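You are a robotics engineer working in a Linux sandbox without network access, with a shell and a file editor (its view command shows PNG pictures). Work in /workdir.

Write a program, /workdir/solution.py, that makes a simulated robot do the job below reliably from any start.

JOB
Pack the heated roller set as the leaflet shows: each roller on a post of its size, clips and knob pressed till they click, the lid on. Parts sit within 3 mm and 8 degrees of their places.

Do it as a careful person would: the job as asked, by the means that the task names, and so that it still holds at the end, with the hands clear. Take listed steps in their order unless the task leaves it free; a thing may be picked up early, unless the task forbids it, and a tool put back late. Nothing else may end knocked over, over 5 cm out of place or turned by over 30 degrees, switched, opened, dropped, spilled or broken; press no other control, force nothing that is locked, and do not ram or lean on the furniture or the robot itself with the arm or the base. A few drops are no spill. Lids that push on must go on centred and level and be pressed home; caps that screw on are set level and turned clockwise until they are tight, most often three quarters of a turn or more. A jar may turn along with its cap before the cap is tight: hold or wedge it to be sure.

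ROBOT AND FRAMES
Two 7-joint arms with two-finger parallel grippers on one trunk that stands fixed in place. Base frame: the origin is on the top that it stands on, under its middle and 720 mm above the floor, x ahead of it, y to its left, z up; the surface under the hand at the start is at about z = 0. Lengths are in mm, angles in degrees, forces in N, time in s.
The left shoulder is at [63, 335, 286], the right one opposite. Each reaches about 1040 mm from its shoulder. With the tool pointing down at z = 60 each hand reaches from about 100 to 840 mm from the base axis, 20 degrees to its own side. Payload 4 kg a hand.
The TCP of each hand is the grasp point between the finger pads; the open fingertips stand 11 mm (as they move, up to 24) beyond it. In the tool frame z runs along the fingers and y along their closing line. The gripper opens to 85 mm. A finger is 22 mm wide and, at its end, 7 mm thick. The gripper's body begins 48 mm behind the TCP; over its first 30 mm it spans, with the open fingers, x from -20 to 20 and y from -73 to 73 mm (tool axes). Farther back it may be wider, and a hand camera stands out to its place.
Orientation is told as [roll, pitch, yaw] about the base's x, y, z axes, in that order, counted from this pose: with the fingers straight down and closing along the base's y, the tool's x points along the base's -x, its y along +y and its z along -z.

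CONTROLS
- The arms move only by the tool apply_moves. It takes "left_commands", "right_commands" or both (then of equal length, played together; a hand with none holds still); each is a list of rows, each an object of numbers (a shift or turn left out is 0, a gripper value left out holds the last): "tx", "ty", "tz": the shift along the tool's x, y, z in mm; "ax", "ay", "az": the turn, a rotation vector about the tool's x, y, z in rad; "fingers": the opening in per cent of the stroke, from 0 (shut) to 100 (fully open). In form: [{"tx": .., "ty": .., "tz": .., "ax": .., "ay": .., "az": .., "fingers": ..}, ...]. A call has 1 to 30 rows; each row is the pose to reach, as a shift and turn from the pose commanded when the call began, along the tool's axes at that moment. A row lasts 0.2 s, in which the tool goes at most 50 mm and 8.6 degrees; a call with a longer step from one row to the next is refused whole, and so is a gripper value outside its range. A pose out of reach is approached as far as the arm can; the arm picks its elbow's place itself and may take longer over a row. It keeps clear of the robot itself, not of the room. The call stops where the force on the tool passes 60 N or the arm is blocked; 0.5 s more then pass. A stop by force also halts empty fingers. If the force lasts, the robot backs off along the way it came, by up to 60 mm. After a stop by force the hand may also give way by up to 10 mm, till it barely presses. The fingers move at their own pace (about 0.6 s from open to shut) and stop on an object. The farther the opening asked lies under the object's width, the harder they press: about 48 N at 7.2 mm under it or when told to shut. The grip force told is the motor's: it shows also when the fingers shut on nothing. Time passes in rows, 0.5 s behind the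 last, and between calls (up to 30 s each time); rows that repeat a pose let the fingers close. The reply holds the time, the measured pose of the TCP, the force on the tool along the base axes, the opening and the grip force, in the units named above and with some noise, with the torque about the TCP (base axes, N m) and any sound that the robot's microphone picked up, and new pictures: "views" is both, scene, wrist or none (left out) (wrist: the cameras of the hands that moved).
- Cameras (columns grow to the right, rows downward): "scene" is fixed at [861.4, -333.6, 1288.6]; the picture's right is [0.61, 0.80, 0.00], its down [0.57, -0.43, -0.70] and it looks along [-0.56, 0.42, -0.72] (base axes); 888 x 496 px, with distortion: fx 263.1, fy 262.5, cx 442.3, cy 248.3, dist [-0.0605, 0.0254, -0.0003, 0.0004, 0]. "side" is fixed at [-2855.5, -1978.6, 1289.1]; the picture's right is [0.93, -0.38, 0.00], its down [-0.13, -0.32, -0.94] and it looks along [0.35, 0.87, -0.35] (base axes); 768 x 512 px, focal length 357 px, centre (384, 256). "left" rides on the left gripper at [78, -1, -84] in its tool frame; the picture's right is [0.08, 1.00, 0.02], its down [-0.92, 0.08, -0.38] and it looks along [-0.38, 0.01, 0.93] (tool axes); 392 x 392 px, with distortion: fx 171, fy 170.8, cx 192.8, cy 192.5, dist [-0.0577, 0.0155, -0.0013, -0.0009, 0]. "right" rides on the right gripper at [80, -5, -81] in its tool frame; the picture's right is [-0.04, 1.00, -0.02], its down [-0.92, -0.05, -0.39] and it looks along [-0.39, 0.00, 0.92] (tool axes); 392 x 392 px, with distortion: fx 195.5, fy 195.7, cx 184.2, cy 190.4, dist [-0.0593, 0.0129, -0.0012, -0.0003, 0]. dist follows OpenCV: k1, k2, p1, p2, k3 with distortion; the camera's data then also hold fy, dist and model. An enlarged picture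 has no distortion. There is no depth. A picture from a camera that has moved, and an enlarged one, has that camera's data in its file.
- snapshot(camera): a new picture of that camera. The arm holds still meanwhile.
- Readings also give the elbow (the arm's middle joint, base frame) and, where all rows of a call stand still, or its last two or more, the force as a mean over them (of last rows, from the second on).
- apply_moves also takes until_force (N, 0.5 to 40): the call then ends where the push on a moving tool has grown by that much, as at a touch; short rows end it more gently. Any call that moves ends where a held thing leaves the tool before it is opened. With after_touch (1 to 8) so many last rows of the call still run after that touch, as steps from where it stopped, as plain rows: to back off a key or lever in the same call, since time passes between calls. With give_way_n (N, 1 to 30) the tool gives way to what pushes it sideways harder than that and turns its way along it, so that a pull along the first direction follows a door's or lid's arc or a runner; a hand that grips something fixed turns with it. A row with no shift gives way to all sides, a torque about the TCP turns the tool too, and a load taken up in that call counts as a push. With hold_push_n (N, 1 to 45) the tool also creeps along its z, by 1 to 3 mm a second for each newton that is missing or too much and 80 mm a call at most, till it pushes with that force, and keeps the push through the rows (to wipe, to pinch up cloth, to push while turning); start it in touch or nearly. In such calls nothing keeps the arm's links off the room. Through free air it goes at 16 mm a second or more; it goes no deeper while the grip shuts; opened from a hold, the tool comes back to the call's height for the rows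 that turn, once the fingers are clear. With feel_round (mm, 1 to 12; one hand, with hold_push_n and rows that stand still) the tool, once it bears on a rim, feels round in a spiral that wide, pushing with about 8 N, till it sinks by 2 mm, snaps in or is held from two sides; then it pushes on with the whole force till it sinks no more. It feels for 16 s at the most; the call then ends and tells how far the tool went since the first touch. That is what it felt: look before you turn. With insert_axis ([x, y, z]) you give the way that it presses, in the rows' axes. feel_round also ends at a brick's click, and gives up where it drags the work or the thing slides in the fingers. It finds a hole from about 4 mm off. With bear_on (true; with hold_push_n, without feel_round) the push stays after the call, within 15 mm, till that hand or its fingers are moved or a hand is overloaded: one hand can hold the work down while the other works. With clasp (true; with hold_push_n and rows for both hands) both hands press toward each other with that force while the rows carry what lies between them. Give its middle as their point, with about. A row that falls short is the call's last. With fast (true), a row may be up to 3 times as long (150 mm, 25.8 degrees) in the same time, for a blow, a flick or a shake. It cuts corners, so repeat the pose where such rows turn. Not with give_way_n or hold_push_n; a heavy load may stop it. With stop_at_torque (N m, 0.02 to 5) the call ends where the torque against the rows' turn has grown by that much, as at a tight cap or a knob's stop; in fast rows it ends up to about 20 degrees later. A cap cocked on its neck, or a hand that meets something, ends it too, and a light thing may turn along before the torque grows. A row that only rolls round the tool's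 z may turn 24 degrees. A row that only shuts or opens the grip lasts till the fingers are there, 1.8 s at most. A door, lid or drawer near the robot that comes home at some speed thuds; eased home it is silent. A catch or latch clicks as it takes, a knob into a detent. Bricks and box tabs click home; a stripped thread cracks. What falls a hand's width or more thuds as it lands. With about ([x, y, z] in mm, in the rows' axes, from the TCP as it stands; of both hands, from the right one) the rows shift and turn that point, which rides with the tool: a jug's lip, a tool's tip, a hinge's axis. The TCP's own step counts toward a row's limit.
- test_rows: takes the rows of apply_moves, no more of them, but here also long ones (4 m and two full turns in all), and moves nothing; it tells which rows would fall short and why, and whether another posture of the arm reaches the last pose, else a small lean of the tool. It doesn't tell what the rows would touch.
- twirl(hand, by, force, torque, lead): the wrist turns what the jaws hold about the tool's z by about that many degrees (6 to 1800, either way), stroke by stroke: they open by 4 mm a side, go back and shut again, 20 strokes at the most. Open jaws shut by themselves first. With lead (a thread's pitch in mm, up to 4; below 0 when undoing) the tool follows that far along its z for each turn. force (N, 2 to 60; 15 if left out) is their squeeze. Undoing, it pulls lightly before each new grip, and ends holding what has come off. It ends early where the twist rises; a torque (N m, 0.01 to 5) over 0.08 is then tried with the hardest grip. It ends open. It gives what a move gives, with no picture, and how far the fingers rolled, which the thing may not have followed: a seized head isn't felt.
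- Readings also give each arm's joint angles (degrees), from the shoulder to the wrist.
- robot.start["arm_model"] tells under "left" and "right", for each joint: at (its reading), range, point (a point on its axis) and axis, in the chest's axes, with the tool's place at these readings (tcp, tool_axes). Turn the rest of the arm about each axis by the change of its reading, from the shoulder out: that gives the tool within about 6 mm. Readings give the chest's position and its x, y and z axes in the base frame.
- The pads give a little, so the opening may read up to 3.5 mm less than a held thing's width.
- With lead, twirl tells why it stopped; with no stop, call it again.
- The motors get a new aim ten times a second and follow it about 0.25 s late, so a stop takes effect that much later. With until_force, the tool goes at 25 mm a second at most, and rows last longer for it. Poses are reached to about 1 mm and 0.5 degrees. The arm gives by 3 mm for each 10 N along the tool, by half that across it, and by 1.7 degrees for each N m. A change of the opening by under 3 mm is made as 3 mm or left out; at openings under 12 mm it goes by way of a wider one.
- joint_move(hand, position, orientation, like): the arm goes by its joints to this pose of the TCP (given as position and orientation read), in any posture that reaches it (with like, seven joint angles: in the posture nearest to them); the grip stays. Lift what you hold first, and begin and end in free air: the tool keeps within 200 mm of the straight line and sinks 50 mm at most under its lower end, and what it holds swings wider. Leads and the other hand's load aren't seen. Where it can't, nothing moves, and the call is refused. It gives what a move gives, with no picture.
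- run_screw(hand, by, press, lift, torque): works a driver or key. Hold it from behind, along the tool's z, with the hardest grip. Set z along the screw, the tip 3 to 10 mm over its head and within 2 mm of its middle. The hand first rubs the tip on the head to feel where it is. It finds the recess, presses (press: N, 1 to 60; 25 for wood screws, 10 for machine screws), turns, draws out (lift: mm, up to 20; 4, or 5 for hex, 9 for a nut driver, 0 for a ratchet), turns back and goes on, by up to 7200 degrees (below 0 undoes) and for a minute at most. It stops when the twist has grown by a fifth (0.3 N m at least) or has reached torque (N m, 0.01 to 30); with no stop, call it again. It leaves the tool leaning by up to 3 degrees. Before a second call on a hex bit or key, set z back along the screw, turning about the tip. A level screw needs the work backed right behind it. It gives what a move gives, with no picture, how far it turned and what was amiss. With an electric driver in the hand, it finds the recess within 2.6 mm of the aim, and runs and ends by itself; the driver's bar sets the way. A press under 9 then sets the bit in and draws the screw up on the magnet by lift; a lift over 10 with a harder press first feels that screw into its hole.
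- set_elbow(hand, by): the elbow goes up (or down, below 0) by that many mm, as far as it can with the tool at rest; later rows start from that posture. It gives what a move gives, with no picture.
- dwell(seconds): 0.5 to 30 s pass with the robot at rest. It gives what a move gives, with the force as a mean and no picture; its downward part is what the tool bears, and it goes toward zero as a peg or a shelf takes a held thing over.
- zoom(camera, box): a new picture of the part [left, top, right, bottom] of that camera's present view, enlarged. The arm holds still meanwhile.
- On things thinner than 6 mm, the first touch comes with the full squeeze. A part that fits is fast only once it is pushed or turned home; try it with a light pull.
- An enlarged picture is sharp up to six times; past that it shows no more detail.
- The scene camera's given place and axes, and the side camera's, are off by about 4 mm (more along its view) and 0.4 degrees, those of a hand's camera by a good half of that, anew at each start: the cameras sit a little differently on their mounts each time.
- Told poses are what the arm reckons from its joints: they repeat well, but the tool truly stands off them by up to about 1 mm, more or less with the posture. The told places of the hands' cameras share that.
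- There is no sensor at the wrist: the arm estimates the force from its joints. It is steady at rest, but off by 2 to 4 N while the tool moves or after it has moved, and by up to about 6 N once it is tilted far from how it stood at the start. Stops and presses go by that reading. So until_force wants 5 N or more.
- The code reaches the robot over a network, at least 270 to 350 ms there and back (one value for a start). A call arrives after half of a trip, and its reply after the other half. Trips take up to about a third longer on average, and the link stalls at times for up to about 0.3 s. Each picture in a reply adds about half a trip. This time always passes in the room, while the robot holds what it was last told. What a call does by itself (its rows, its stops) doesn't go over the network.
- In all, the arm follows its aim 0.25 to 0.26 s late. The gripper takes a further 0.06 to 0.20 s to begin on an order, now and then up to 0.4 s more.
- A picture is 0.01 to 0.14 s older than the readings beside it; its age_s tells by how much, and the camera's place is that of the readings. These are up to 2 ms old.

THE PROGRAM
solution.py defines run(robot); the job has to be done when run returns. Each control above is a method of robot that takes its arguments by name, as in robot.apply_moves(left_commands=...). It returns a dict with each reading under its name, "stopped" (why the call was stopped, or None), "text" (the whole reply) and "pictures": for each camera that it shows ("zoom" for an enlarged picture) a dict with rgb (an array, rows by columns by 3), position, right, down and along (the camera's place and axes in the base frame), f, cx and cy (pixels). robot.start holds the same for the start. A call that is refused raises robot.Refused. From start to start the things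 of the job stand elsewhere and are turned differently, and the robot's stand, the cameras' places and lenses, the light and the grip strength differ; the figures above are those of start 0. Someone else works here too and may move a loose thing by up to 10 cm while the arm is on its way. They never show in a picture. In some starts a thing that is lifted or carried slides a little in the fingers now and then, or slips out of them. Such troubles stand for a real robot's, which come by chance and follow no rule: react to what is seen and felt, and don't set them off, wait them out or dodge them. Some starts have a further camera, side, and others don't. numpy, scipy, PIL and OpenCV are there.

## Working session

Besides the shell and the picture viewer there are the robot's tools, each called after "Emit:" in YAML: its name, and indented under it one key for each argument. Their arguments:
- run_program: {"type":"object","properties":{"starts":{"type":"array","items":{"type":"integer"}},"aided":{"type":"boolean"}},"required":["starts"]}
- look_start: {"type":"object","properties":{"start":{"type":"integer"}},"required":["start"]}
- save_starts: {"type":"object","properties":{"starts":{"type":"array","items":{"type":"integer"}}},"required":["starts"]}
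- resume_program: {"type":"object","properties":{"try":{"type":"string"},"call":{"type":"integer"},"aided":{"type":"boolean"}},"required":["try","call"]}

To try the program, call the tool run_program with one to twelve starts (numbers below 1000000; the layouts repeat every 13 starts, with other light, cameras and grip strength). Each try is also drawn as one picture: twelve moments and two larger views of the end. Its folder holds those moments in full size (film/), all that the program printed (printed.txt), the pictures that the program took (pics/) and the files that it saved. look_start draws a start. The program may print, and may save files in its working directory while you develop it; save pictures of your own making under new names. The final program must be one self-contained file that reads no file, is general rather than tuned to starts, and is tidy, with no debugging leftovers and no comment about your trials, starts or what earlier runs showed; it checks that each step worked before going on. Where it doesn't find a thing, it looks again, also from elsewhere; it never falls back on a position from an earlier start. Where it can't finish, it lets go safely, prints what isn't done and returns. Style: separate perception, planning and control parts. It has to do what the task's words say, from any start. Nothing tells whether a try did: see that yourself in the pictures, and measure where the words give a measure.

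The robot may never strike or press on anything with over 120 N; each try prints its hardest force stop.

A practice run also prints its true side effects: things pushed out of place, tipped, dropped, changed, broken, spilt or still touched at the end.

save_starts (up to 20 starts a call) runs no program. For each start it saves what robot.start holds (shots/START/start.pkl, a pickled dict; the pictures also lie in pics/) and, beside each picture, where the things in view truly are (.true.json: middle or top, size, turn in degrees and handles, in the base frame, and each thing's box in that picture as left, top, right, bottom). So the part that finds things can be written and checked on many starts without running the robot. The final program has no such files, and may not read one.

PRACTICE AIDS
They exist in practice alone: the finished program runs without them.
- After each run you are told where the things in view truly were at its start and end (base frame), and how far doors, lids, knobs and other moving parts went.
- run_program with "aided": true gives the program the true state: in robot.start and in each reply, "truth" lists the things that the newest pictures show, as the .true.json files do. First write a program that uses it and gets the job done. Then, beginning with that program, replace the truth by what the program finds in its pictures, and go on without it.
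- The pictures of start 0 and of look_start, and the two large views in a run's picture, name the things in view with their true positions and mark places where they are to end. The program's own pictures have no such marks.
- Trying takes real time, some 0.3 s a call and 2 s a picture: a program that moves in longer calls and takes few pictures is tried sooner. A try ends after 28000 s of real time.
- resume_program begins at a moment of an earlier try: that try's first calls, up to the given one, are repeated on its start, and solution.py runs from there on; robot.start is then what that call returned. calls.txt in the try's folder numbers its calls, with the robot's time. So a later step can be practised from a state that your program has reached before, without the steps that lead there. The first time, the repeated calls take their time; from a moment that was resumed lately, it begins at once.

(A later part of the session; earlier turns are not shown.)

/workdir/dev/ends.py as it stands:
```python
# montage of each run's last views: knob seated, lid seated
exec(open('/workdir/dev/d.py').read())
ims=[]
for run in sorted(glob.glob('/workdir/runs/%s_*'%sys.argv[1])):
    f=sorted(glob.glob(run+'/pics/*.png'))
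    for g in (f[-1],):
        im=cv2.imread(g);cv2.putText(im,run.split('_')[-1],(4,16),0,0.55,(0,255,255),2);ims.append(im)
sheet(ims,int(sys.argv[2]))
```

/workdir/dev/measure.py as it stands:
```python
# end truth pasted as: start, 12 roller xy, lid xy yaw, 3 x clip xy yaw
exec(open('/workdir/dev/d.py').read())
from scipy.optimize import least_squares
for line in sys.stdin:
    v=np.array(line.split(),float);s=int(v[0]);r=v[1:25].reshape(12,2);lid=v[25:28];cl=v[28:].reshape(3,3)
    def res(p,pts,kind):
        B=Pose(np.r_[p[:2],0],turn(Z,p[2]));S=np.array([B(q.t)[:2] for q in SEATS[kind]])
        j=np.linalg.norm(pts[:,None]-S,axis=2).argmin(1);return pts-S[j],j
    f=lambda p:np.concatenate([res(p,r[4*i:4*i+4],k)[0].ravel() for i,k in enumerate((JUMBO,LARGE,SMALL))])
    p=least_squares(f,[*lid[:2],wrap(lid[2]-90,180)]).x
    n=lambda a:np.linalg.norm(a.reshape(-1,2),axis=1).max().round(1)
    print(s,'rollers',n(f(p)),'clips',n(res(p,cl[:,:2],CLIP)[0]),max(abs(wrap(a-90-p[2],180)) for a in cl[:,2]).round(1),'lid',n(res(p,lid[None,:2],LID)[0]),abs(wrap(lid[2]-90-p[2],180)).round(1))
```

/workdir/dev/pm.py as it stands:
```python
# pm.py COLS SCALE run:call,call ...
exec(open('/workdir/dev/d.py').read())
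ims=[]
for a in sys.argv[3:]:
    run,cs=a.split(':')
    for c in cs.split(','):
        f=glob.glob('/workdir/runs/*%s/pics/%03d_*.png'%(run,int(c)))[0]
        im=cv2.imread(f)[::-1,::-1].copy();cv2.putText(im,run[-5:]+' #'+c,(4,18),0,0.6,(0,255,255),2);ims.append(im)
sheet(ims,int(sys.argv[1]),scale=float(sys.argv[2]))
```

Emit:
run_program:
  starts: [5212,61007,73119,142858,208333,319992,444445,517003,628319,700013,812345,987654]

```text
start 5212: the program ran to its end; ended at 855 s after 441 calls; force stops 0; side effects: none; picture: runs/046_start5212/film.png
truly, at the start (base frame, mm): jumbo heated roller middle [235.0, 397.0, 37.0], turned -154.0 degrees; jumbo heated roller middle [310.0, 304.0, 37.0], turned 3.0 degrees; jumbo heated roller middle [365.0, 396.0, 37.0], turned -64.0 degrees; jumbo heated roller middle [417.0, 412.0, 37.0], turned -125.0 degrees; large heated roller middle [262.0, 318.0, 37.0], turned -162.0 degrees; large heated roller middle [302.0, 402.0, 37.0], turned -95.0 degrees; large heated roller middle [363.0, 304.0, 37.0], turned -150.0 degrees; large heated roller middle [440.0, 303.0, 37.0], turned -14.0 degrees; small heated roller middle [263.0, 362.0, 37.0], turned -71.0 degrees; small heated roller middle [315.0, 345.0, 37.0], turned 12.0 degrees; small heated roller middle [376.0, 344.0, 37.0], turned -165.0 degrees; small heated roller middle [412.0, 361.0, 37.0], turned 99.0 degrees; roller set lid middle [364.0, -265.0, 52.0], turned 88.0 degrees; butterfly clip middle [239.0, -156.0, 23.0], turned 78.0 degrees; butterfly clip middle [241.0, -202.0, 23.0], turned 94.0 degrees; butterfly clip middle [261.0, -268.0, 23.0], turned 93.0 degrees
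truly, at the end (base frame, mm): jumbo heated roller middle [349.0, 159.0, 73.0], turned -104.0 degrees; jumbo heated roller middle [348.0, 103.0, 73.0], turned 83.0 degrees; jumbo heated roller middle [352.0, 214.0, 73.0], turned -173.0 degrees; jumbo heated roller middle [346.0, 47.0, 73.0], turned -147.0 degrees; large heated roller middle [301.0, 216.0, 73.0], turned -113.0 degrees; large heated roller middle [296.0, 48.0, 73.0], turned -98.0 degrees; large heated roller middle [298.0, 104.0, 73.0], turned -169.0 degrees; large heated roller middle [300.0, 161.0, 73.0], turned 23.0 degrees; small heated roller middle [257.0, 218.0, 73.0], turned -69.0 degrees; small heated roller middle [252.0, 50.0, 73.0], turned 14.0 degrees; small heated roller middle [253.0, 106.0, 73.0], turned -164.0 degrees; small heated roller middle [256.0, 162.0, 73.0], turned 100.0 degrees; roller set lid middle [304.0, 133.0, 88.0], turned 88.0 degrees; butterfly clip middle [204.0, 234.0, 65.0], turned 88.0 degrees; butterfly clip middle [202.0, 189.0, 65.0], turned 89.0 degrees; butterfly clip middle [201.0, 145.0, 65.0], turned 88.0 degrees
Setback with the jumbo roller: stopped in row 6 (left hand): the held thing left the tool; the commanded pose is now the measured one
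The set is packed; 5 clicks were heard.

start 61007: the program ran to its end; ended at 849 s after 440 calls; force stops 0; side effects: none; picture: runs/046_start61007/film.png
truly, at the start (base frame, mm): jumbo heated roller middle [245.0, 410.0, 40.0], turned 116.0 degrees; jumbo heated roller middle [286.0, 317.0, 40.0], turned -67.0 degrees; jumbo heated roller middle [385.0, 406.0, 40.0], turned 71.0 degrees; jumbo heated roller middle [432.0, 424.0, 40.0], turned 80.0 degrees; large heated roller middle [236.0, 320.0, 40.0], turned 118.0 degrees; large heated roller middle [329.0, 419.0, 40.0], turned 40.0 degrees; large heated roller middle [362.0, 322.0, 40.0], turned -152.0 degrees; large heated roller middle [429.0, 322.0, 40.0], turned 5.0 degrees; small heated roller middle [229.0, 360.0, 40.0], turned 81.0 degrees; small heated roller middle [326.0, 353.0, 40.0], turned 139.0 degrees; small heated roller middle [361.0, 366.0, 40.0], turned 107.0 degrees; small heated roller middle [426.0, 362.0, 40.0], turned -101.0 degrees; roller set lid middle [367.0, -277.0, 55.0], turned 87.0 degrees; butterfly clip middle [252.0, -176.0, 32.0], turned -92.0 degrees; butterfly clip middle [250.0, -225.0, 32.0], turned -92.0 degrees; butterfly clip middle [249.0, -274.0, 32.0], turned -93.0 degrees
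truly, at the end (base frame, mm): jumbo heated roller middle [349.0, 215.0, 76.0], turned 80.0 degrees; jumbo heated roller middle [348.0, 160.0, 76.0], turned -37.0 degrees; jumbo heated roller middle [347.0, 104.0, 76.0], turned 91.0 degrees; jumbo heated roller middle [345.0, 47.0, 76.0], turned 76.0 degrees; large heated roller middle [299.0, 217.0, 76.0], turned 158.0 degrees; large heated roller middle [295.0, 49.0, 76.0], turned 41.0 degrees; large heated roller middle [296.0, 105.0, 76.0], turned -112.0 degrees; large heated roller middle [297.0, 161.0, 76.0], turned 69.0 degrees; small heated roller middle [255.0, 218.0, 76.0], turned 80.0 degrees; small heated roller middle [255.0, 162.0, 76.0], turned 139.0 degrees; small heated roller middle [253.0, 107.0, 76.0], turned 113.0 degrees; small heated roller middle [251.0, 50.0, 76.0], turned -102.0 degrees; roller set lid middle [302.0, 133.0, 91.0], turned 88.0 degrees; butterfly clip middle [201.0, 189.0, 68.0], turned -91.0 degrees; butterfly clip middle [202.0, 234.0, 68.0], turned -92.0 degrees; butterfly clip middle [199.0, 145.0, 68.0], turned -92.0 degrees
Setback with the jumbo roller: the fingers did not get hold of the jumbo roller
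Setback with the knob: stopped in row 5 (right hand): the held thing left the tool; the commanded pose is now the measured one
The set is packed; 5 clicks were heard.

start 73119: the program ran to its end; ended at 921 s after 450 calls; force stops 0; side effects: none; picture: runs/046_start73119/film.png
truly, at the start (base frame, mm): jumbo heated roller middle [229.0, 434.0, 35.0], turned 166.0 degrees; jumbo heated roller middle [306.0, 354.0, 35.0], turned 57.0 degrees; jumbo heated roller middle [368.0, 448.0, 35.0], turned 59.0 degrees; jumbo heated roller middle [442.0, 462.0, 35.0], turned -152.0 degrees; large heated roller middle [248.0, 360.0, 35.0], turned 150.0 degrees; large heated roller middle [292.0, 448.0, 35.0], turned 39.0 degrees; large heated roller middle [361.0, 358.0, 35.0], turned 77.0 degrees; large heated roller middle [419.0, 349.0, 35.0], turned -96.0 degrees; small heated roller middle [269.0, 412.0, 35.0], turned -27.0 degrees; small heated roller middle [332.0, 406.0, 35.0], turned -74.0 degrees; small heated roller middle [368.0, 400.0, 35.0], turned -37.0 degrees; small heated roller middle [427.0, 418.0, 35.0], turned -174.0 degrees; roller set lid middle [423.0, -232.0, 51.0], turned 93.0 degrees; butterfly clip middle [299.0, -141.0, 27.0], turned 93.0 degrees; butterfly clip middle [302.0, -190.0, 27.0], turned -87.0 degrees; butterfly clip middle [305.0, -239.0, 27.0], turned 93.0 degrees
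truly, at the end (base frame, mm): jumbo heated roller middle [363.0, 258.0, 71.0], turned 127.0 degrees; jumbo heated roller middle [372.0, 90.0, 71.0], turned 58.0 degrees; jumbo heated roller middle [370.0, 146.0, 71.0], turned 58.0 degrees; jumbo heated roller middle [367.0, 202.0, 71.0], turned 127.0 degrees; large heated roller middle [312.0, 255.0, 71.0], turned 157.0 degrees; large heated roller middle [319.0, 144.0, 71.0], turned 20.0 degrees; large heated roller middle [316.0, 199.0, 71.0], turned 47.0 degrees; large heated roller middle [322.0, 88.0, 71.0], turned -96.0 degrees; small heated roller middle [270.0, 253.0, 71.0], turned -24.0 degrees; small heated roller middle [275.0, 141.0, 71.0], turned -68.0 degrees; small heated roller middle [278.0, 85.0, 71.0], turned -23.0 degrees; small heated roller middle [272.0, 197.0, 71.0], turned -173.0 degrees; roller set lid middle [323.0, 171.0, 87.0], turned 93.0 degrees; butterfly clip middle [219.0, 175.0, 64.0], turned 93.0 degrees; butterfly clip middle [217.0, 220.0, 64.0], turned -87.0 degrees; butterfly clip middle [214.0, 264.0, 64.0], turned 93.0 degrees
Setback with the jumbo roller: the fingers did not get hold of the jumbo roller
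The set is packed; 5 clicks were heard.

start 142858: the program ran to its end; ended at 817 s after 408 calls; force stops 0; side effects: none; picture: runs/046_start142858/film.png
truly, at the start (base frame, mm): jumbo heated roller middle [238.0, 438.0, 37.0], turned 168.0 degrees; jumbo heated roller middle [286.0, 331.0, 37.0], turned 121.0 degrees; jumbo heated roller middle [366.0, 429.0, 37.0], turned 161.0 degrees; jumbo heated roller middle [426.0, 436.0, 37.0], turned -50.0 degrees; large heated roller middle [235.0, 339.0, 37.0], turned -76.0 degrees; large heated roller middle [306.0, 440.0, 37.0], turned -121.0 degrees; large heated roller middle [356.0, 317.0, 37.0], turned -107.0 degrees; large heated roller middle [400.0, 331.0, 37.0], turned 155.0 degrees; small heated roller middle [247.0, 386.0, 37.0], turned -8.0 degrees; small heated roller middle [317.0, 384.0, 37.0], turned -74.0 degrees; small heated roller middle [381.0, 388.0, 37.0], turned -84.0 degrees; small heated roller middle [432.0, 384.0, 37.0], turned 53.0 degrees; roller set lid middle [372.0, -250.0, 52.0], turned 90.0 degrees; butterfly clip middle [255.0, -153.0, 28.0], turned -90.0 degrees; butterfly clip middle [255.0, -202.0, 28.0], turned -90.0 degrees; butterfly clip middle [255.0, -250.0, 28.0], turned -90.0 degrees
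truly, at the end (base frame, mm): jumbo heated roller middle [340.0, 237.0, 73.0], turned 89.0 degrees; jumbo heated roller middle [340.0, 182.0, 73.0], turned 81.0 degrees; jumbo heated roller middle [341.0, 69.0, 73.0], turned -168.0 degrees; jumbo heated roller middle [340.0, 126.0, 73.0], turned 20.0 degrees; large heated roller middle [290.0, 238.0, 73.0], turned -97.0 degrees; large heated roller middle [291.0, 69.0, 73.0], turned -120.0 degrees; large heated roller middle [290.0, 181.0, 73.0], turned -126.0 degrees; large heated roller middle [290.0, 125.0, 73.0], turned 156.0 degrees; small heated roller middle [246.0, 181.0, 73.0], turned -8.0 degrees; small heated roller middle [246.0, 68.0, 73.0], turned -72.0 degrees; small heated roller middle [246.0, 125.0, 73.0], turned -83.0 degrees; small heated roller middle [246.0, 237.0, 73.0], turned 113.0 degrees; roller set lid middle [295.0, 152.0, 88.0], turned 90.0 degrees; butterfly clip middle [192.0, 251.0, 65.0], turned -90.0 degrees; butterfly clip middle [192.0, 162.0, 65.0], turned -89.0 degrees; butterfly clip middle [192.0, 206.0, 65.0], turned -90.0 degrees
The set is packed; 5 clicks were heard.

start 208333: the program ran to its end; ended at 869 s after 437 calls; force stops 0; side effects: none; picture: runs/046_start208333/film.png
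truly, at the start (base frame, mm): jumbo heated roller middle [239.0, 468.0, 33.0], turned -47.0 degrees; jumbo heated roller middle [328.0, 373.0, 33.0], turned 123.0 degrees; jumbo heated roller middle [369.0, 496.0, 33.0], turned -26.0 degrees; jumbo heated roller middle [430.0, 499.0, 33.0], turned -11.0 degrees; large heated roller middle [259.0, 367.0, 33.0], turned -126.0 degrees; large heated roller middle [311.0, 481.0, 33.0], turned -39.0 degrees; large heated roller middle [374.0, 400.0, 33.0], turned -119.0 degrees; large heated roller middle [470.0, 380.0, 33.0], turned -123.0 degrees; small heated roller middle [281.0, 414.0, 33.0], turned 17.0 degrees; small heated roller middle [311.0, 438.0, 33.0], turned -87.0 degrees; small heated roller middle [371.0, 443.0, 33.0], turned 46.0 degrees; small heated roller middle [427.0, 444.0, 33.0], turned -71.0 degrees; roller set lid middle [490.0, -176.0, 48.0], turned 98.0 degrees; butterfly clip middle [349.0, -102.0, 19.0], turned 112.0 degrees; butterfly clip middle [361.0, -148.0, 19.0], turned 98.0 degrees; butterfly clip middle [376.0, -192.0, 24.0], turned -82.0 degrees
truly, at the end (base frame, mm): jumbo heated roller middle [393.0, 297.0, 69.0], turned -90.0 degrees; jumbo heated roller middle [400.0, 242.0, 69.0], turned 93.0 degrees; jumbo heated roller middle [408.0, 187.0, 69.0], turned -36.0 degrees; jumbo heated roller middle [417.0, 130.0, 69.0], turned -11.0 degrees; large heated roller middle [343.0, 290.0, 69.0], turned -124.0 degrees; large heated roller middle [351.0, 235.0, 69.0], turned 3.0 degrees; large heated roller middle [367.0, 124.0, 69.0], turned -79.0 degrees; large heated roller middle [359.0, 179.0, 69.0], turned -93.0 degrees; small heated roller middle [299.0, 283.0, 69.0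], turned 21.0 degrees; small heated roller middle [308.0, 228.0, 69.0], turned -86.0 degrees; small heated roller middle [315.0, 173.0, 69.0], turned 46.0 degrees; small heated roller middle [324.0, 117.0, 69.0], turned -70.0 degrees; roller set lid middle [360.0, 207.0, 84.0], turned 99.0 degrees; butterfly clip middle [244.0, 290.0, 61.0], turned 98.0 degrees; butterfly clip middle [250.0, 246.0, 61.0], turned 98.0 degrees; butterfly clip middle [257.0, 202.0, 61.0], turned -81.0 degrees
Setback with the knob: the fingers did not get hold of the knob
The set is packed; 5 clicks were heard.

start 319992: the program ran to its end; ended at 778 s after 416 calls; force stops 0; side effects: none; picture: runs/046_start319992/film.png
truly, at the start (base frame, mm): jumbo heated roller middle [260.0, 423.0, 39.0], turned 88.0 degrees; jumbo heated roller middle [312.0, 329.0, 39.0], turned -154.0 degrees; jumbo heated roller middle [381.0, 429.0, 39.0], turned 140.0 degrees; jumbo heated roller middle [444.0, 408.0, 39.0], turned 77.0 degrees; large heated roller middle [234.0, 318.0, 39.0], turned -10.0 degrees; large heated roller middle [323.0, 433.0, 39.0], turned -107.0 degrees; large heated roller middle [375.0, 311.0, 39.0], turned 71.0 degrees; large heated roller middle [446.0, 299.0, 39.0], turned 83.0 degrees; small heated roller middle [264.0, 358.0, 39.0], turned -38.0 degrees; small heated roller middle [325.0, 378.0, 39.0], turned -11.0 degrees; small heated roller middle [391.0, 365.0, 39.0], turned -8.0 degrees; small heated roller middle [428.0, 363.0, 39.0], turned 31.0 degrees; roller set lid middle [377.0, -255.0, 55.0], turned 87.0 degrees; butterfly clip middle [262.0, -157.0, 31.0], turned -90.0 degrees; butterfly clip middle [261.0, -205.0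, 31.0], turned -90.0 degrees; butterfly clip middle [261.0, -254.0, 31.0], turned -90.0 degrees
truly, at the end (base frame, mm): jumbo heated roller middle [351.0, 230.0, 75.0], turned 48.0 degrees; jumbo heated roller middle [351.0, 118.0, 75.0], turned 147.0 degrees; jumbo heated roller middle [350.0, 63.0, 75.0], turned 140.0 degrees; jumbo heated roller middle [350.0, 174.0, 75.0], turned 66.0 degrees; large heated roller middle [302.0, 231.0, 75.0], turned -11.0 degrees; large heated roller middle [300.0, 62.0, 75.0], turned -108.0 degrees; large heated roller middle [301.0, 119.0, 75.0], turned 51.0 degrees; large heated roller middle [301.0, 175.0, 75.0], turned 133.0 degrees; small heated roller middle [257.0, 231.0, 75.0], turned -38.0 degrees; small heated roller middle [257.0, 119.0, 75.0], turned -11.0 degrees; small heated roller middle [256.0, 63.0, 75.0], turned -8.0 degrees; small heated roller middle [257.0, 175.0, 75.0], turned 29.0 degrees; roller set lid middle [306.0, 148.0, 91.0], turned 90.0 degrees; butterfly clip middle [203.0, 246.0, 68.0], turned -90.0 degrees; butterfly clip middle [203.0, 157.0, 68.0], turned -91.0 degrees; butterfly clip middle [203.0, 201.0, 68.0], turned -90.0 degrees
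The set is packed; 5 clicks were heard.

start 444445: the program ran to its end; ended at 802 s after 414 calls; force stops 0; side effects: none; picture: runs/046_start444445/film.png
truly, at the start (base frame, mm): jumbo heated roller middle [238.0, 438.0, 37.0], turned 168.0 degrees; jumbo heated roller middle [286.0, 331.0, 37.0], turned 121.0 degrees; jumbo heated roller middle [366.0, 429.0, 37.0], turned 161.0 degrees; jumbo heated roller middle [426.0, 436.0, 37.0], turned -50.0 degrees; large heated roller middle [235.0, 339.0, 37.0], turned -76.0 degrees; large heated roller middle [306.0, 440.0, 37.0], turned -121.0 degrees; large heated roller middle [356.0, 317.0, 37.0], turned -107.0 degrees; large heated roller middle [400.0, 331.0, 37.0], turned 155.0 degrees; small heated roller middle [247.0, 386.0, 37.0], turned -8.0 degrees; small heated roller middle [317.0, 384.0, 37.0], turned -74.0 degrees; small heated roller middle [381.0, 388.0, 37.0], turned -84.0 degrees; small heated roller middle [432.0, 384.0, 37.0], turned 53.0 degrees; roller set lid middle [372.0, -250.0, 52.0], turned 90.0 degrees; butterfly clip middle [255.0, -153.0, 28.0], turned -90.0 degrees; butterfly clip middle [255.0, -202.0, 28.0], turned -90.0 degrees; butterfly clip middle [255.0, -250.0, 28.0], turned -90.0 degrees
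truly, at the end (base frame, mm): jumbo heated roller middle [340.0, 237.0, 73.0], turned -164.0 degrees; jumbo heated roller middle [340.0, 181.0, 73.0], turned 81.0 degrees; jumbo heated roller middle [340.0, 68.0, 73.0], turned -169.0 degrees; jumbo heated roller middle [340.0, 125.0, 73.0], turned -40.0 degrees; large heated roller middle [290.0, 237.0, 73.0], turned -67.0 degrees; large heated roller middle [291.0, 124.0, 73.0], turned -120.0 degrees; large heated roller middle [290.0, 181.0, 73.0], turned -139.0 degrees; large heated roller middle [291.0, 68.0, 73.0], turned 156.0 degrees; small heated roller middle [245.0, 237.0, 73.0], turned -10.0 degrees; small heated roller middle [247.0, 68.0, 73.0], turned -73.0 degrees; small heated roller middle [246.0, 124.0, 73.0], turned -87.0 degrees; small heated roller middle [246.0, 180.0, 73.0], turned 92.0 degrees; roller set lid middle [296.0, 152.0, 88.0], turned -90.0 degrees; butterfly clip middle [192.0, 250.0, 65.0], turned -90.0 degrees; butterfly clip middle [192.0, 162.0, 65.0], turned -90.0 degrees; butterfly clip middle [192.0, 206.0, 65.0], turned -89.0 degrees
Setback with the jumbo roller: the jumbo roller has moved
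The set is packed; 5 clicks were heard.

start 517003: the program ran to its end; ended at 826 s after 408 calls; force stops 0; side effects: none; picture: runs/046_start517003/film.png
truly, at the start (base frame, mm): jumbo heated roller middle [257.0, 428.0, 36.0], turned 161.0 degrees; jumbo heated roller middle [315.0, 327.0, 36.0], turned 3.0 degrees; jumbo heated roller middle [354.0, 433.0, 36.0], turned -140.0 degrees; jumbo heated roller middle [415.0, 426.0, 36.0], turned 108.0 degrees; large heated roller middle [234.0, 312.0, 36.0], turned 159.0 degrees; large heated roller middle [310.0, 421.0, 36.0], turned -128.0 degrees; large heated roller middle [370.0, 323.0, 36.0], turned -59.0 degrees; large heated roller middle [413.0, 323.0, 36.0], turned -136.0 degrees; small heated roller middle [236.0, 360.0, 36.0], turned 51.0 degrees; small heated roller middle [290.0, 368.0, 36.0], turned 88.0 degrees; small heated roller middle [348.0, 364.0, 36.0], turned 125.0 degrees; small heated roller middle [420.0, 366.0, 36.0], turned 137.0 degrees; roller set lid middle [370.0, -249.0, 51.0], turned 90.0 degrees; butterfly clip middle [240.0, -145.0, 22.0], turned 85.0 degrees; butterfly clip middle [256.0, -200.0, 27.0], turned -90.0 degrees; butterfly clip middle [237.0, -238.0, 22.0], turned -86.0 degrees
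truly, at the end (base frame, mm): jumbo heated roller middle [346.0, 231.0, 72.0], turned 118.0 degrees; jumbo heated roller middle [345.0, 175.0, 72.0], turned -37.0 degrees; jumbo heated roller middle [345.0, 120.0, 72.0], turned -110.0 degrees; jumbo heated roller middle [345.0, 63.0, 72.0], turned 112.0 degrees; large heated roller middle [295.0, 232.0, 72.0], turned -155.0 degrees; large heated roller middle [294.0, 64.0, 72.0], turned -113.0 degrees; large heated roller middle [295.0, 120.0, 72.0], turned -49.0 degrees; large heated roller middle [294.0, 176.0, 72.0], turned -157.0 degrees; small heated roller middle [251.0, 232.0, 72.0], turned 51.0 degrees; small heated roller middle [251.0, 176.0, 72.0], turned 88.0 degrees; small heated roller middle [250.0, 120.0, 72.0], turned 124.0 degrees; small heated roller middle [250.0, 64.0, 72.0], turned 137.0 degrees; roller set lid middle [300.0, 147.0, 87.0], turned -90.0 degrees; butterfly clip middle [197.0, 246.0, 64.0], turned 90.0 degrees; butterfly clip middle [196.0, 113.0, 64.0], turned -90.0 degrees; butterfly clip middle [197.0, 158.0, 64.0], turned -91.0 degrees
The set is packed; 5 clicks were heard.

start 628319: the program ran to its end; ended at 772 s after 395 calls; force stops 0; side effects: none; picture: runs/046_start628319/film.png
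truly, at the start (base frame, mm): jumbo heated roller middle [215.0, 437.0, 32.0], turned 56.0 degrees; jumbo heated roller middle [285.0, 362.0, 32.0], turned -69.0 degrees; jumbo heated roller middle [342.0, 457.0, 32.0], turned 170.0 degrees; jumbo heated roller middle [391.0, 470.0, 32.0], turned -12.0 degrees; large heated roller middle [210.0, 354.0, 32.0], turned 26.0 degrees; large heated roller middle [259.0, 467.0, 32.0], turned -5.0 degrees; large heated roller middle [359.0, 350.0, 32.0], turned 91.0 degrees; large heated roller middle [401.0, 352.0, 32.0], turned 116.0 degrees; small heated roller middle [227.0, 391.0, 32.0], turned 178.0 degrees; small heated roller middle [267.0, 416.0, 32.0], turned -147.0 degrees; small heated roller middle [322.0, 417.0, 32.0], turned -85.0 degrees; small heated roller middle [409.0, 408.0, 32.0], turned 154.0 degrees; roller set lid middle [435.0, -200.0, 47.0], turned 98.0 degrees; butterfly clip middle [309.0, -130.0, 23.0], turned -83.0 degrees; butterfly clip middle [315.0, -178.0, 23.0], turned 97.0 degrees; butterfly clip middle [321.0, -226.0, 23.0], turned -83.0 degrees
truly, at the end (base frame, mm): jumbo heated roller middle [344.0, 268.0, 68.0], turned -44.0 degrees; jumbo heated roller middle [351.0, 212.0, 68.0], turned -98.0 degrees; jumbo heated roller middle [358.0, 157.0, 68.0], turned 121.0 degrees; jumbo heated roller middle [366.0, 101.0, 68.0], turned -12.0 degrees; large heated roller middle [295.0, 261.0, 68.0], turned -23.0 degrees; large heated roller middle [302.0, 206.0, 68.0], turned -5.0 degrees; large heated roller middle [309.0, 151.0, 68.0], turned 69.0 degrees; large heated roller middle [317.0, 95.0, 68.0], turned 113.0 degrees; small heated roller middle [251.0, 256.0, 68.0],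 turned 178.0 degrees; small heated roller middle [258.0, 200.0, 68.0], turned -148.0 degrees; small heated roller middle [273.0, 89.0, 68.0], turned -85.0 degrees; small heated roller middle [265.0, 145.0, 68.0], turned 159.0 degrees; roller set lid middle [310.0, 179.0, 83.0], turned 98.0 degrees; butterfly clip middle [207.0, 175.0, 60.0], turned -83.0 degrees; butterfly clip middle [213.0, 131.0, 60.0], turned 98.0 degrees; butterfly clip middle [195.0, 263.0, 60.0], turned -83.0 degrees
The set is packed; 5 clicks were heard.

start 700013: the program ran to its end; ended at 709 s after 383 calls; force stops 0; side effects: none; picture: runs/046_start700013/film.png
truly, at the start (base frame, mm): jumbo heated roller middle [217.0, 439.0, 35.0], turned 169.0 degrees; jumbo heated roller middle [297.0, 357.0, 35.0], turned -168.0 degrees; jumbo heated roller middle [320.0, 465.0, 35.0], turned 168.0 degrees; jumbo heated roller middle [374.0, 475.0, 35.0], turned 32.0 degrees; large heated roller middle [218.0, 345.0, 35.0], turned -12.0 degrees; large heated roller middle [268.0, 440.0, 35.0], turned 163.0 degrees; large heated roller middle [353.0, 353.0, 35.0], turned 125.0 degrees; large heated roller middle [396.0, 345.0, 35.0], turned 154.0 degrees; small heated roller middle [200.0, 398.0, 35.0], turned 42.0 degrees; small heated roller middle [299.0, 413.0, 35.0], turned -164.0 degrees; small heated roller middle [335.0, 421.0, 35.0], turned -151.0 degrees; small heated roller middle [384.0, 407.0, 35.0], turned 143.0 degrees; roller set lid middle [428.0, -197.0, 51.0], turned 98.0 degrees; butterfly clip middle [278.0, -122.0, 22.0], turned 109.0 degrees; butterfly clip middle [309.0, -164.0, 26.0], turned 97.0 degrees; butterfly clip middle [300.0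, -216.0, 22.0], turned 103.0 degrees
truly, at the end (base frame, mm): jumbo heated roller middle [343.0, 274.0, 71.0], turned 99.0 degrees; jumbo heated roller middle [349.0, 218.0, 71.0], turned 162.0 degrees; jumbo heated roller middle [356.0, 162.0, 71.0], turned 159.0 degrees; jumbo heated roller middle [363.0, 107.0, 71.0], turned 31.0 degrees; large heated roller middle [292.0, 268.0, 71.0], turned -25.0 degrees; large heated roller middle [299.0, 212.0, 71.0], turned 157.0 degrees; large heated roller middle [306.0, 156.0, 71.0], turned 164.0 degrees; large heated roller middle [314.0, 101.0, 71.0], turned 157.0 degrees; small heated roller middle [249.0, 263.0, 71.0], turned 52.0 degrees; small heated roller middle [256.0, 206.0, 71.0], turned -159.0 degrees; small heated roller middle [262.0, 151.0, 71.0], turned -156.0 degrees; small heated roller middle [269.0, 95.0, 71.0], turned 145.0 degrees; roller set lid middle [308.0, 185.0, 87.0], turned 97.0 degrees; butterfly clip middle [199.0, 225.0, 64.0], turned 97.0 degrees; butterfly clip middle [194.0, 270.0, 64.0], turned 97.0 degrees; butterfly clip middle [204.0, 181.0, 64.0], turned 97.0 degrees
The set is packed; 5 clicks were heard.

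start 812345: the program ran to its end; ended at 776 s after 402 calls; force stops 0; side effects: none; picture: runs/046_start812345/film.png
truly, at the start (base frame, mm): jumbo heated roller middle [238.0, 438.0, 37.0], turned 168.0 degrees; jumbo heated roller middle [286.0, 331.0, 37.0], turned 121.0 degrees; jumbo heated roller middle [366.0, 429.0, 37.0], turned 161.0 degrees; jumbo heated roller middle [426.0, 436.0, 37.0], turned -50.0 degrees; large heated roller middle [235.0, 339.0, 37.0], turned -76.0 degrees; large heated roller middle [306.0, 440.0, 37.0], turned -121.0 degrees; large heated roller middle [356.0, 317.0, 37.0], turned -107.0 degrees; large heated roller middle [400.0, 331.0, 37.0], turned 155.0 degrees; small heated roller middle [247.0, 386.0, 37.0], turned -8.0 degrees; small heated roller middle [317.0, 384.0, 37.0], turned -74.0 degrees; small heated roller middle [381.0, 388.0, 37.0], turned -84.0 degrees; small heated roller middle [432.0, 384.0, 37.0], turned 53.0 degrees; roller set lid middle [372.0, -250.0, 52.0], turned 90.0 degrees; butterfly clip middle [255.0, -153.0, 28.0], turned -90.0 degrees; butterfly clip middle [255.0, -202.0, 28.0], turned -90.0 degrees; butterfly clip middle [255.0, -250.0, 28.0], turned -90.0 degrees
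truly, at the end (base frame, mm): jumbo heated roller middle [339.0, 237.0, 73.0], turned 88.0 degrees; jumbo heated roller middle [339.0, 181.0, 73.0], turned 81.0 degrees; jumbo heated roller middle [341.0, 69.0, 73.0], turned -168.0 degrees; jumbo heated roller middle [340.0, 125.0, 73.0], turned -50.0 degrees; large heated roller middle [289.0, 237.0, 73.0], turned -97.0 degrees; large heated roller middle [290.0, 69.0, 73.0], turned -120.0 degrees; large heated roller middle [290.0, 181.0, 73.0], turned -127.0 degrees; large heated roller middle [290.0, 125.0, 73.0], turned 156.0 degrees; small heated roller middle [245.0, 181.0, 73.0], turned -9.0 degrees; small heated roller middle [246.0, 125.0, 73.0], turned -73.0 degrees; small heated roller middle [246.0, 69.0, 73.0], turned -84.0 degrees; small heated roller middle [245.0, 237.0, 73.0], turned 113.0 degrees; roller set lid middle [295.0, 154.0, 88.0], turned -90.0 degrees; butterfly clip middle [191.0, 251.0, 65.0], turned -90.0 degrees; butterfly clip middle [192.0, 162.0, 65.0], turned -90.0 degrees; butterfly clip middle [192.0, 206.0, 65.0], turned -90.0 degrees
The set is packed; 5 clicks were heard.

start 987654: the program ran to its end; ended at 730 s after 387 calls; force stops 0; side effects: none; picture: runs/046_start987654/film.png
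truly, at the start (base frame, mm): jumbo heated roller middle [270.0, 441.0, 40.0], turned 107.0 degrees; jumbo heated roller middle [361.0, 341.0, 40.0], turned -16.0 degrees; jumbo heated roller middle [393.0, 451.0, 40.0], turned 137.0 degrees; jumbo heated roller middle [463.0, 443.0, 40.0], turned 134.0 degrees; large heated roller middle [285.0, 351.0, 40.0], turned -176.0 degrees; large heated roller middle [344.0, 452.0, 40.0], turned 122.0 degrees; large heated roller middle [433.0, 343.0, 40.0], turned -22.0 degrees; large heated roller middle [486.0, 334.0, 40.0], turned -173.0 degrees; small heated roller middle [311.0, 394.0, 40.0], turned 34.0 degrees; small heated roller middle [376.0, 391.0, 40.0], turned -136.0 degrees; small heated roller middle [421.0, 390.0, 40.0], turned 153.0 degrees; small heated roller middle [459.0, 391.0, 40.0], turned -87.0 degrees; roller set lid middle [478.0, -221.0, 56.0], turned 94.0 degrees; butterfly clip middle [356.0, -135.0, 31.0], turned 94.0 degrees; butterfly clip middle [359.0, -183.0, 31.0], turned 93.0 degrees; butterfly clip middle [340.0, -226.0, 27.0], turned 90.0 degrees
truly, at the end (base frame, mm): jumbo heated roller middle [412.0, 257.0, 76.0], turned 77.0 degrees; jumbo heated roller middle [421.0, 145.0, 76.0], turned -55.0 degrees; jumbo heated roller middle [425.0, 89.0, 76.0], turned 137.0 degrees; jumbo heated roller middle [417.0, 201.0, 76.0], turned 84.0 degrees; large heated roller middle [362.0, 253.0, 76.0], turned -176.0 degrees; large heated roller middle [375.0, 85.0, 76.0], turned 121.0 degrees; large heated roller middle [371.0, 141.0, 76.0], turned -2.0 degrees; large heated roller middle [367.0, 197.0, 76.0], turned -156.0 degrees; small heated roller middle [327.0, 138.0, 76.0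], turned 33.0 degrees; small heated roller middle [331.0, 82.0, 76.0], turned -137.0 degrees; small heated roller middle [323.0, 193.0, 76.0], turned 155.0 degrees; small heated roller middle [318.0, 249.0, 76.0], turned -86.0 degrees; roller set lid middle [374.0, 169.0, 92.0], turned 94.0 degrees; butterfly clip middle [267.0, 215.0, 69.0], turned 94.0 degrees; butterfly clip middle [273.0, 126.0, 69.0], turned 95.0 degrees; butterfly clip middle [270.0, 170.0, 69.0], turned 95.0 degrees
The set is packed; 5 clicks were heard.
```

```bash
cd /workdir/dev; python measure.py <<'E'
5212 349 159 348 103 352 214 346 47 301 216 296 48 298 104 300 161 257 218 252 50 253 106 256 162 304 133 88 204 234 88 202 189 89 201 145 88
61007 349 215 348 160 347 104 345 47 299 217 295 49 296 105 297 161 255 218 255 162 253 107 251 50 302 133 88 201 189 -91 202 234 -92 199 145 -92
73119 363 258 372 90 370 146 367 202 312 255 319 144 316 199 322 88 270 253 275 141 278 85 272 197 323 171 93 219 175 93 217 220 -87 214 264 93
142858 340 237 340 182 341 69 340 126 290 238 291 69 290 181 290 125 246 181 246 68 246 125 246 237 295 152 90 192 251 -90 192 162 -89 192 206 -90
208333 393 297 400 242 408 187 417 130 343 290 351 235 367 124 359 179 299 283 308 228 315 173 324 117 360 207 99 244 290 98 250 246 98 257 202 -81
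319992 351 230 351 118 350 63 350 174 302 231 300 62 301 119 301 175 257 231 257 119 256 63 257 175 306 148 90 203 246 -90 203 157 -91 203 201 -90
444445 340 237 340 181 340 68 340 125 290 237 291 124 290 181 291 68 245 237 247 68 246 124 246 180 296 152 -90 192 250 -90 192 162 -90 192 206 -89
517003 346 231 345 175 345 120 345 63 295 232 294 64 295 120 294 176 251 232 251 176 250 120 250 64 300 147 -90 197 246 90 196 113 -90 197 158 -91
628319 344 268 351 212 358 157 366 101 295 261 302 206 309 151 317 95 251 256 258 200 273 89 265 145 310 179 98 207 175 -83 213 131 98 195 263 -83
700013 343 274 349 218 356 162 363 107 292 268 299 212 306 156 314 101 249 263 256 206 262 151 269 95 308 185 97 199 225 97 194 270 97 204 181 97
812345 339 237 339 181 341 69 340 125 289 237 290 69 290 181 290 125 245 181 246 125 246 69 245 237 295 154 -90 191 251 -90 192 162 -90 192 206 -90
987654 412 257 421 145 425 89 417 201 362 253 375 85 371 141 367 197 327 138 331 82 323 193 318 249 374 169 94 267 215 94 273 126 95 270 170 95
E
cd ../runs; for s in 5212 61007 73119 208333 444445; do echo $s; ls 046_start$s/pics/*.png | sed 's/.*\///; s/.png//; s/_zoom/z/; s/_left/L/; s/_right/R/' | tail -n +14 | tr '\n' ' ' | sed -E 's/[0-9]+[LR]( [0-9]+z){6} /./g'; echo; done; cd ..; python dev/ends.py 046 4
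```

```text
5212 rollers 0.9 clips 1.4 0.9 lid 0.8 0.1
61007 rollers 1.1 clips 1.6 0.5 lid 0.2 0.5
73119 rollers 1.2 clips 1.2 0.1 lid 0.7 0.1
142858 rollers 1.1 clips 1.3 0.7 lid 1.2 0.3
208333 rollers 1.0 clips 1.4 0.7 lid 0.5 0.7
319992 rollers 1.0 clips 1.7 0.6 lid 1.4 0.4
444445 rollers 1.0 clips 1.1 0.7 lid 1.0 0.3
517003 rollers 1.0 clips 0.7 0.7 lid 0.8 0.3
628319 rollers 0.7 clips 1.5 0.5 lid 0.4 0.5
700013 rollers 0.9 clips 1.5 0.0 lid 0.3 0.0
812345 rollers 0.9 clips 1.6 0.3 lid 1.0 0.3
987654 rollers 0.6 clips 0.9 0.6 lid 0.5 0.4
5212
032L 035L 038z 040z 049L .075z ..121L 125L 127z 130z 132z 134z 142z .............422R 425R 427z 429z 434z ..489z 
61007
032L ...103L 106z 108z 116L .139z ............397R 400R 402z 404z 412L 415R 417R 420R 422z 424z 426z 431z ..489z 
73119
032L ...102L 105z 107z 115L 117L 120L 122z 125z 127z 129z 137z ......269z 272z 277z .......431R 433R 435z 438z 443z ..499z 
208333
032L .............315z 324z ...392R 394z 396z 405L 408R 410z 412z 414R 416z 418z 421z 426z ..483z 
444445
032L ...103L 106z 108z 111L .134z ............391R 393R 395z 397z 403z ..461z 
```

View /tmp/m.png

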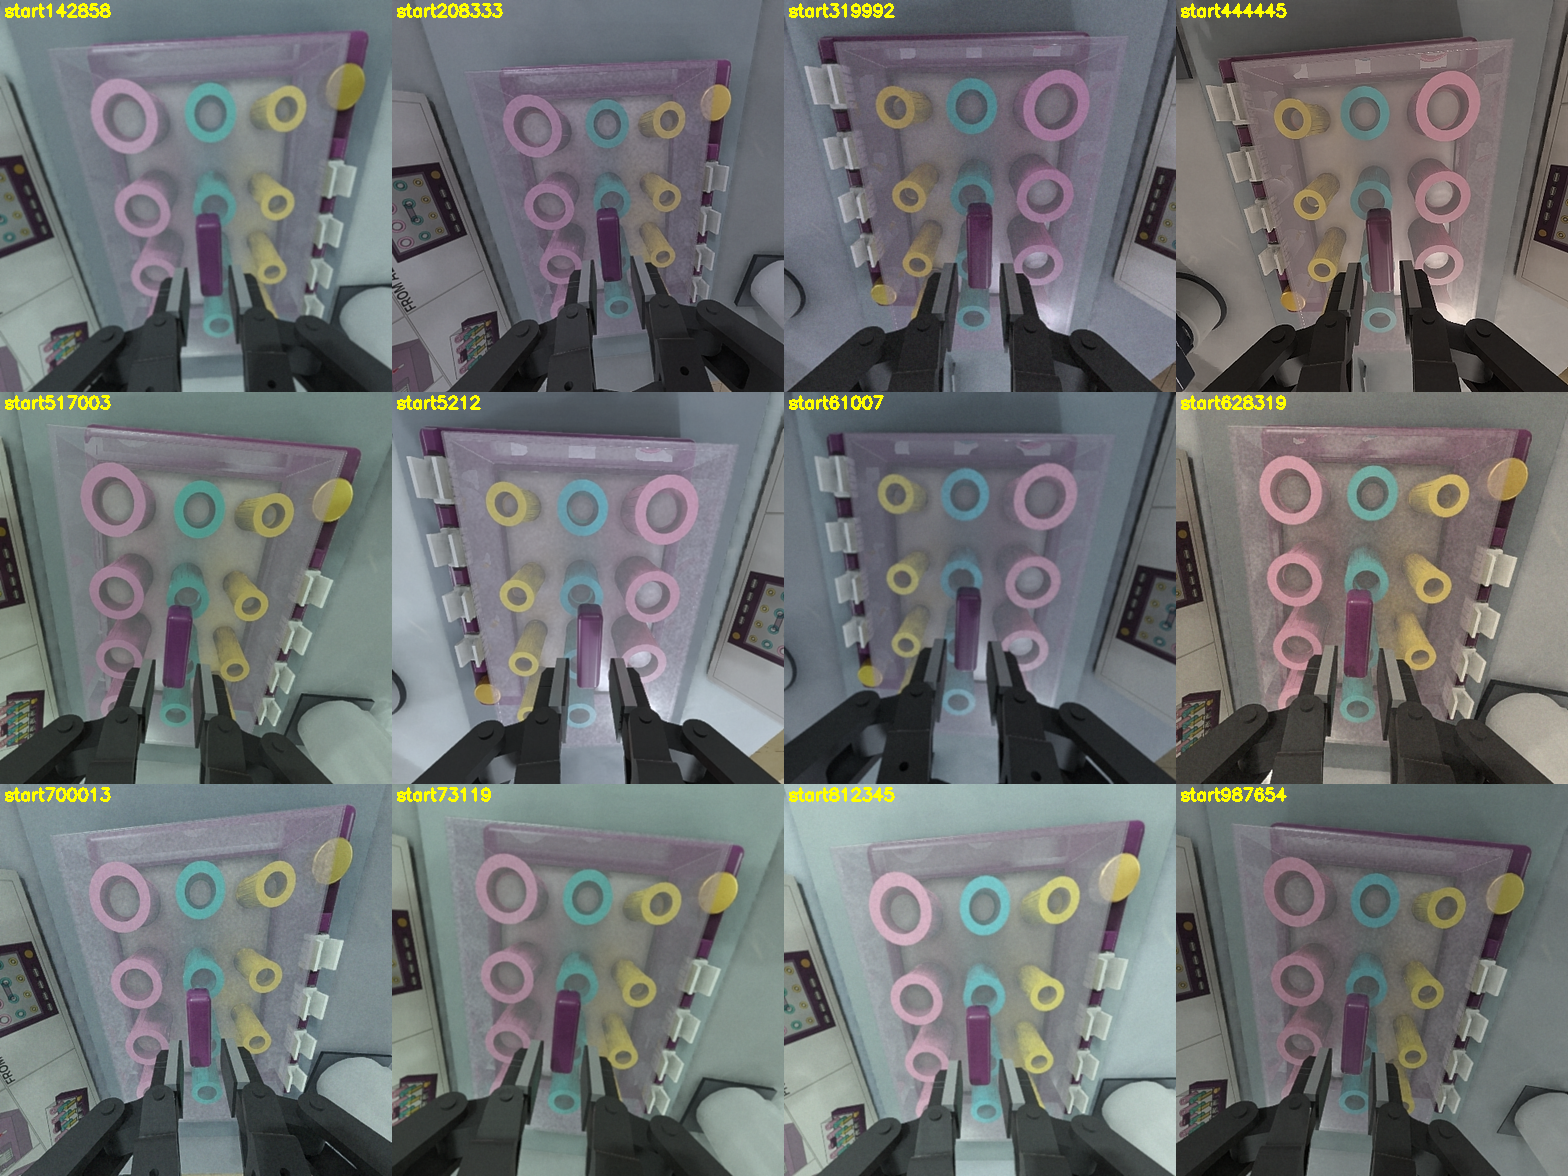

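```bash
cd /workdir/dev; python pm.py 5 0.7 046_start61007:103,106,108,116,119 046_start73119:102,105,107,117,122 046_start208333:392,394,396,408,410 046_start444445:103,106,108,111,114 2>&1 | tail -1 ; ls ../runs/046_start61007/pics/1[12]*.png ../runs/046_start444445/pics/11*.png | sed 's/.*start//' | tr '\n' ' '
```

```text
IndexError: list index out of range
444445/pics/111_left.png 444445/pics/114_left.png 444445/pics/116_zoom.png 444445/pics/118_zoom.png 61007/pics/116_left.png 61007/pics/118_left.png 61007/pics/121_zoom.png 61007/pics/123_zoom.png 61007/pics/125_zoom.png 
```

```bash
cd /workdir/dev; python pm.py 5 0.75 046_start61007:103,106,108,118,121 046_start73119:102,105,107,117,122 046_start208333:392,394,396,408,410 046_start444445:103,106,108,114,116
```

```text
(no output)
```

View /tmp/m.png

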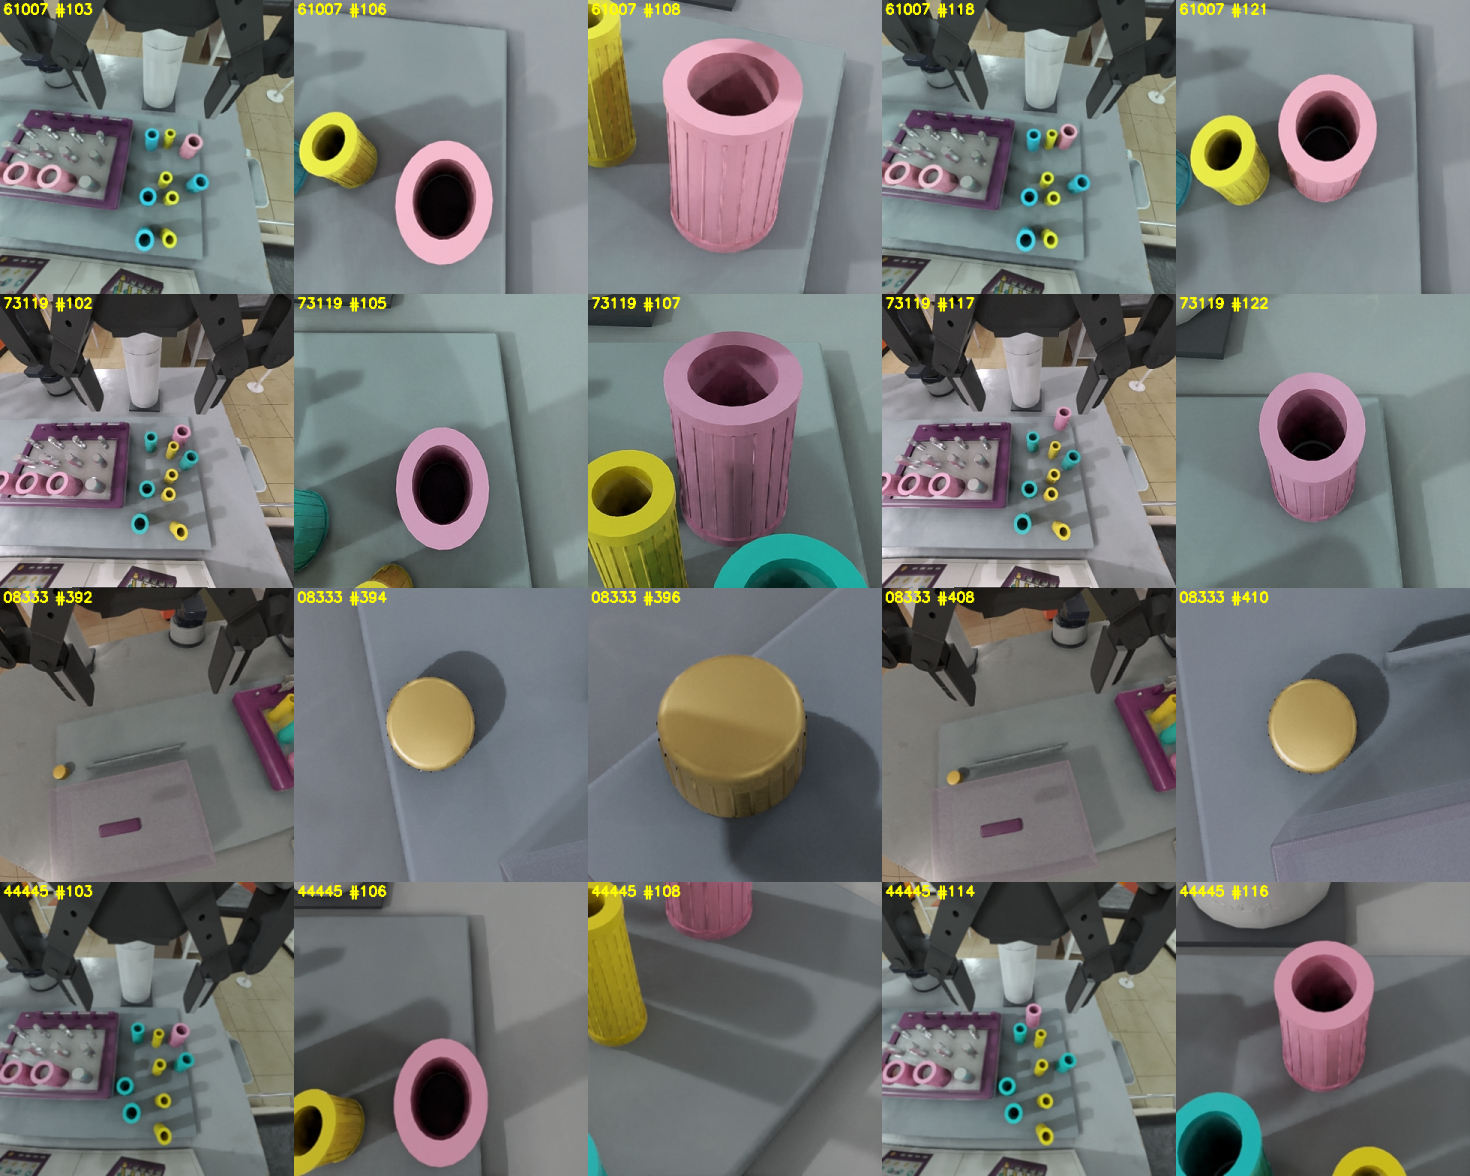

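```bash
cd /workdir; cmp solution.py runs/046_start987654/solution.py && cmp solution.py runs/045_start5200/solution.py && echo same; grep -n "open(\|pickle\|imwrite\|imread\|truth\|note(" solution.py; grep -n "^import\|^from\|^# [A-Z][a-z]*$" solution.py; grep -n "print(" solution.py; head -14 solution.py; cat runs/04[56]_*/printed.txt | cut -c1-70 | sed 's/row [0-9]*.*/row: left the tool/' | sort | uniq -c
```

```text
same
7:from contextlib import suppress
8:from dataclasses import dataclass, field, replace
9:from functools import lru_cache
10:from itertools import islice, product
12:import cv2
13:import numpy as np
14:from scipy.ndimage import gaussian_filter1d, map_coordinates, median_filter
15:from scipy.optimize import minimize
16:from scipy.spatial.transform import Rotation
19:# Models
268:# Perception
1070:# Planning
1450:# Control
228:    def footprint(self):
2102:                print(f"Setback with the {kind.name}: {trouble}")
2122:        print(f"Nothing is packed: {trouble}")
2129:        print("Not packed: " + ", ".join(left))
2131:        print(f"Not heard to click, though in place: {packer.missing_clicks} of the clips and the knob")
2133:        print(f"The set is packed; {packer.clicks} clicks were heard.")
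"""Packs the heated roller set: rollers by size, clips, knob, then the lid.

The file has four parts: models (the shapes of the kit and of the hand), perception (pictures to
poses), planning (grasps that are in reach and clear of the rest) and control (the moves, each one
checked). Lengths are in mm, angles in degrees and forces in N.
"""
from contextlib import suppress
from dataclasses import dataclass, field, replace
from functools import lru_cache
from itertools import islice, product

import cv2
import numpy as np
from scipy.ndimage import gaussian_filter1d, map_coordinates, median_filter
      1 Setback with the clip: stopped in row: left the tool
      2 Setback with the clip: the clip has moved
      1 Setback with the clip: the clip is not where it seemed to be
      1 Setback with the jumbo roller: stopped in row: left the tool
      2 Setback with the jumbo roller: the fingers did not get hold of the jum
      3 Setback with the jumbo roller: the jumbo roller has moved
      1 Setback with the knob: stopped in row: left the tool
      1 Setback with the knob: the fingers did not get hold of the knob
     24 The set is packed; 5 clicks were heard.
```

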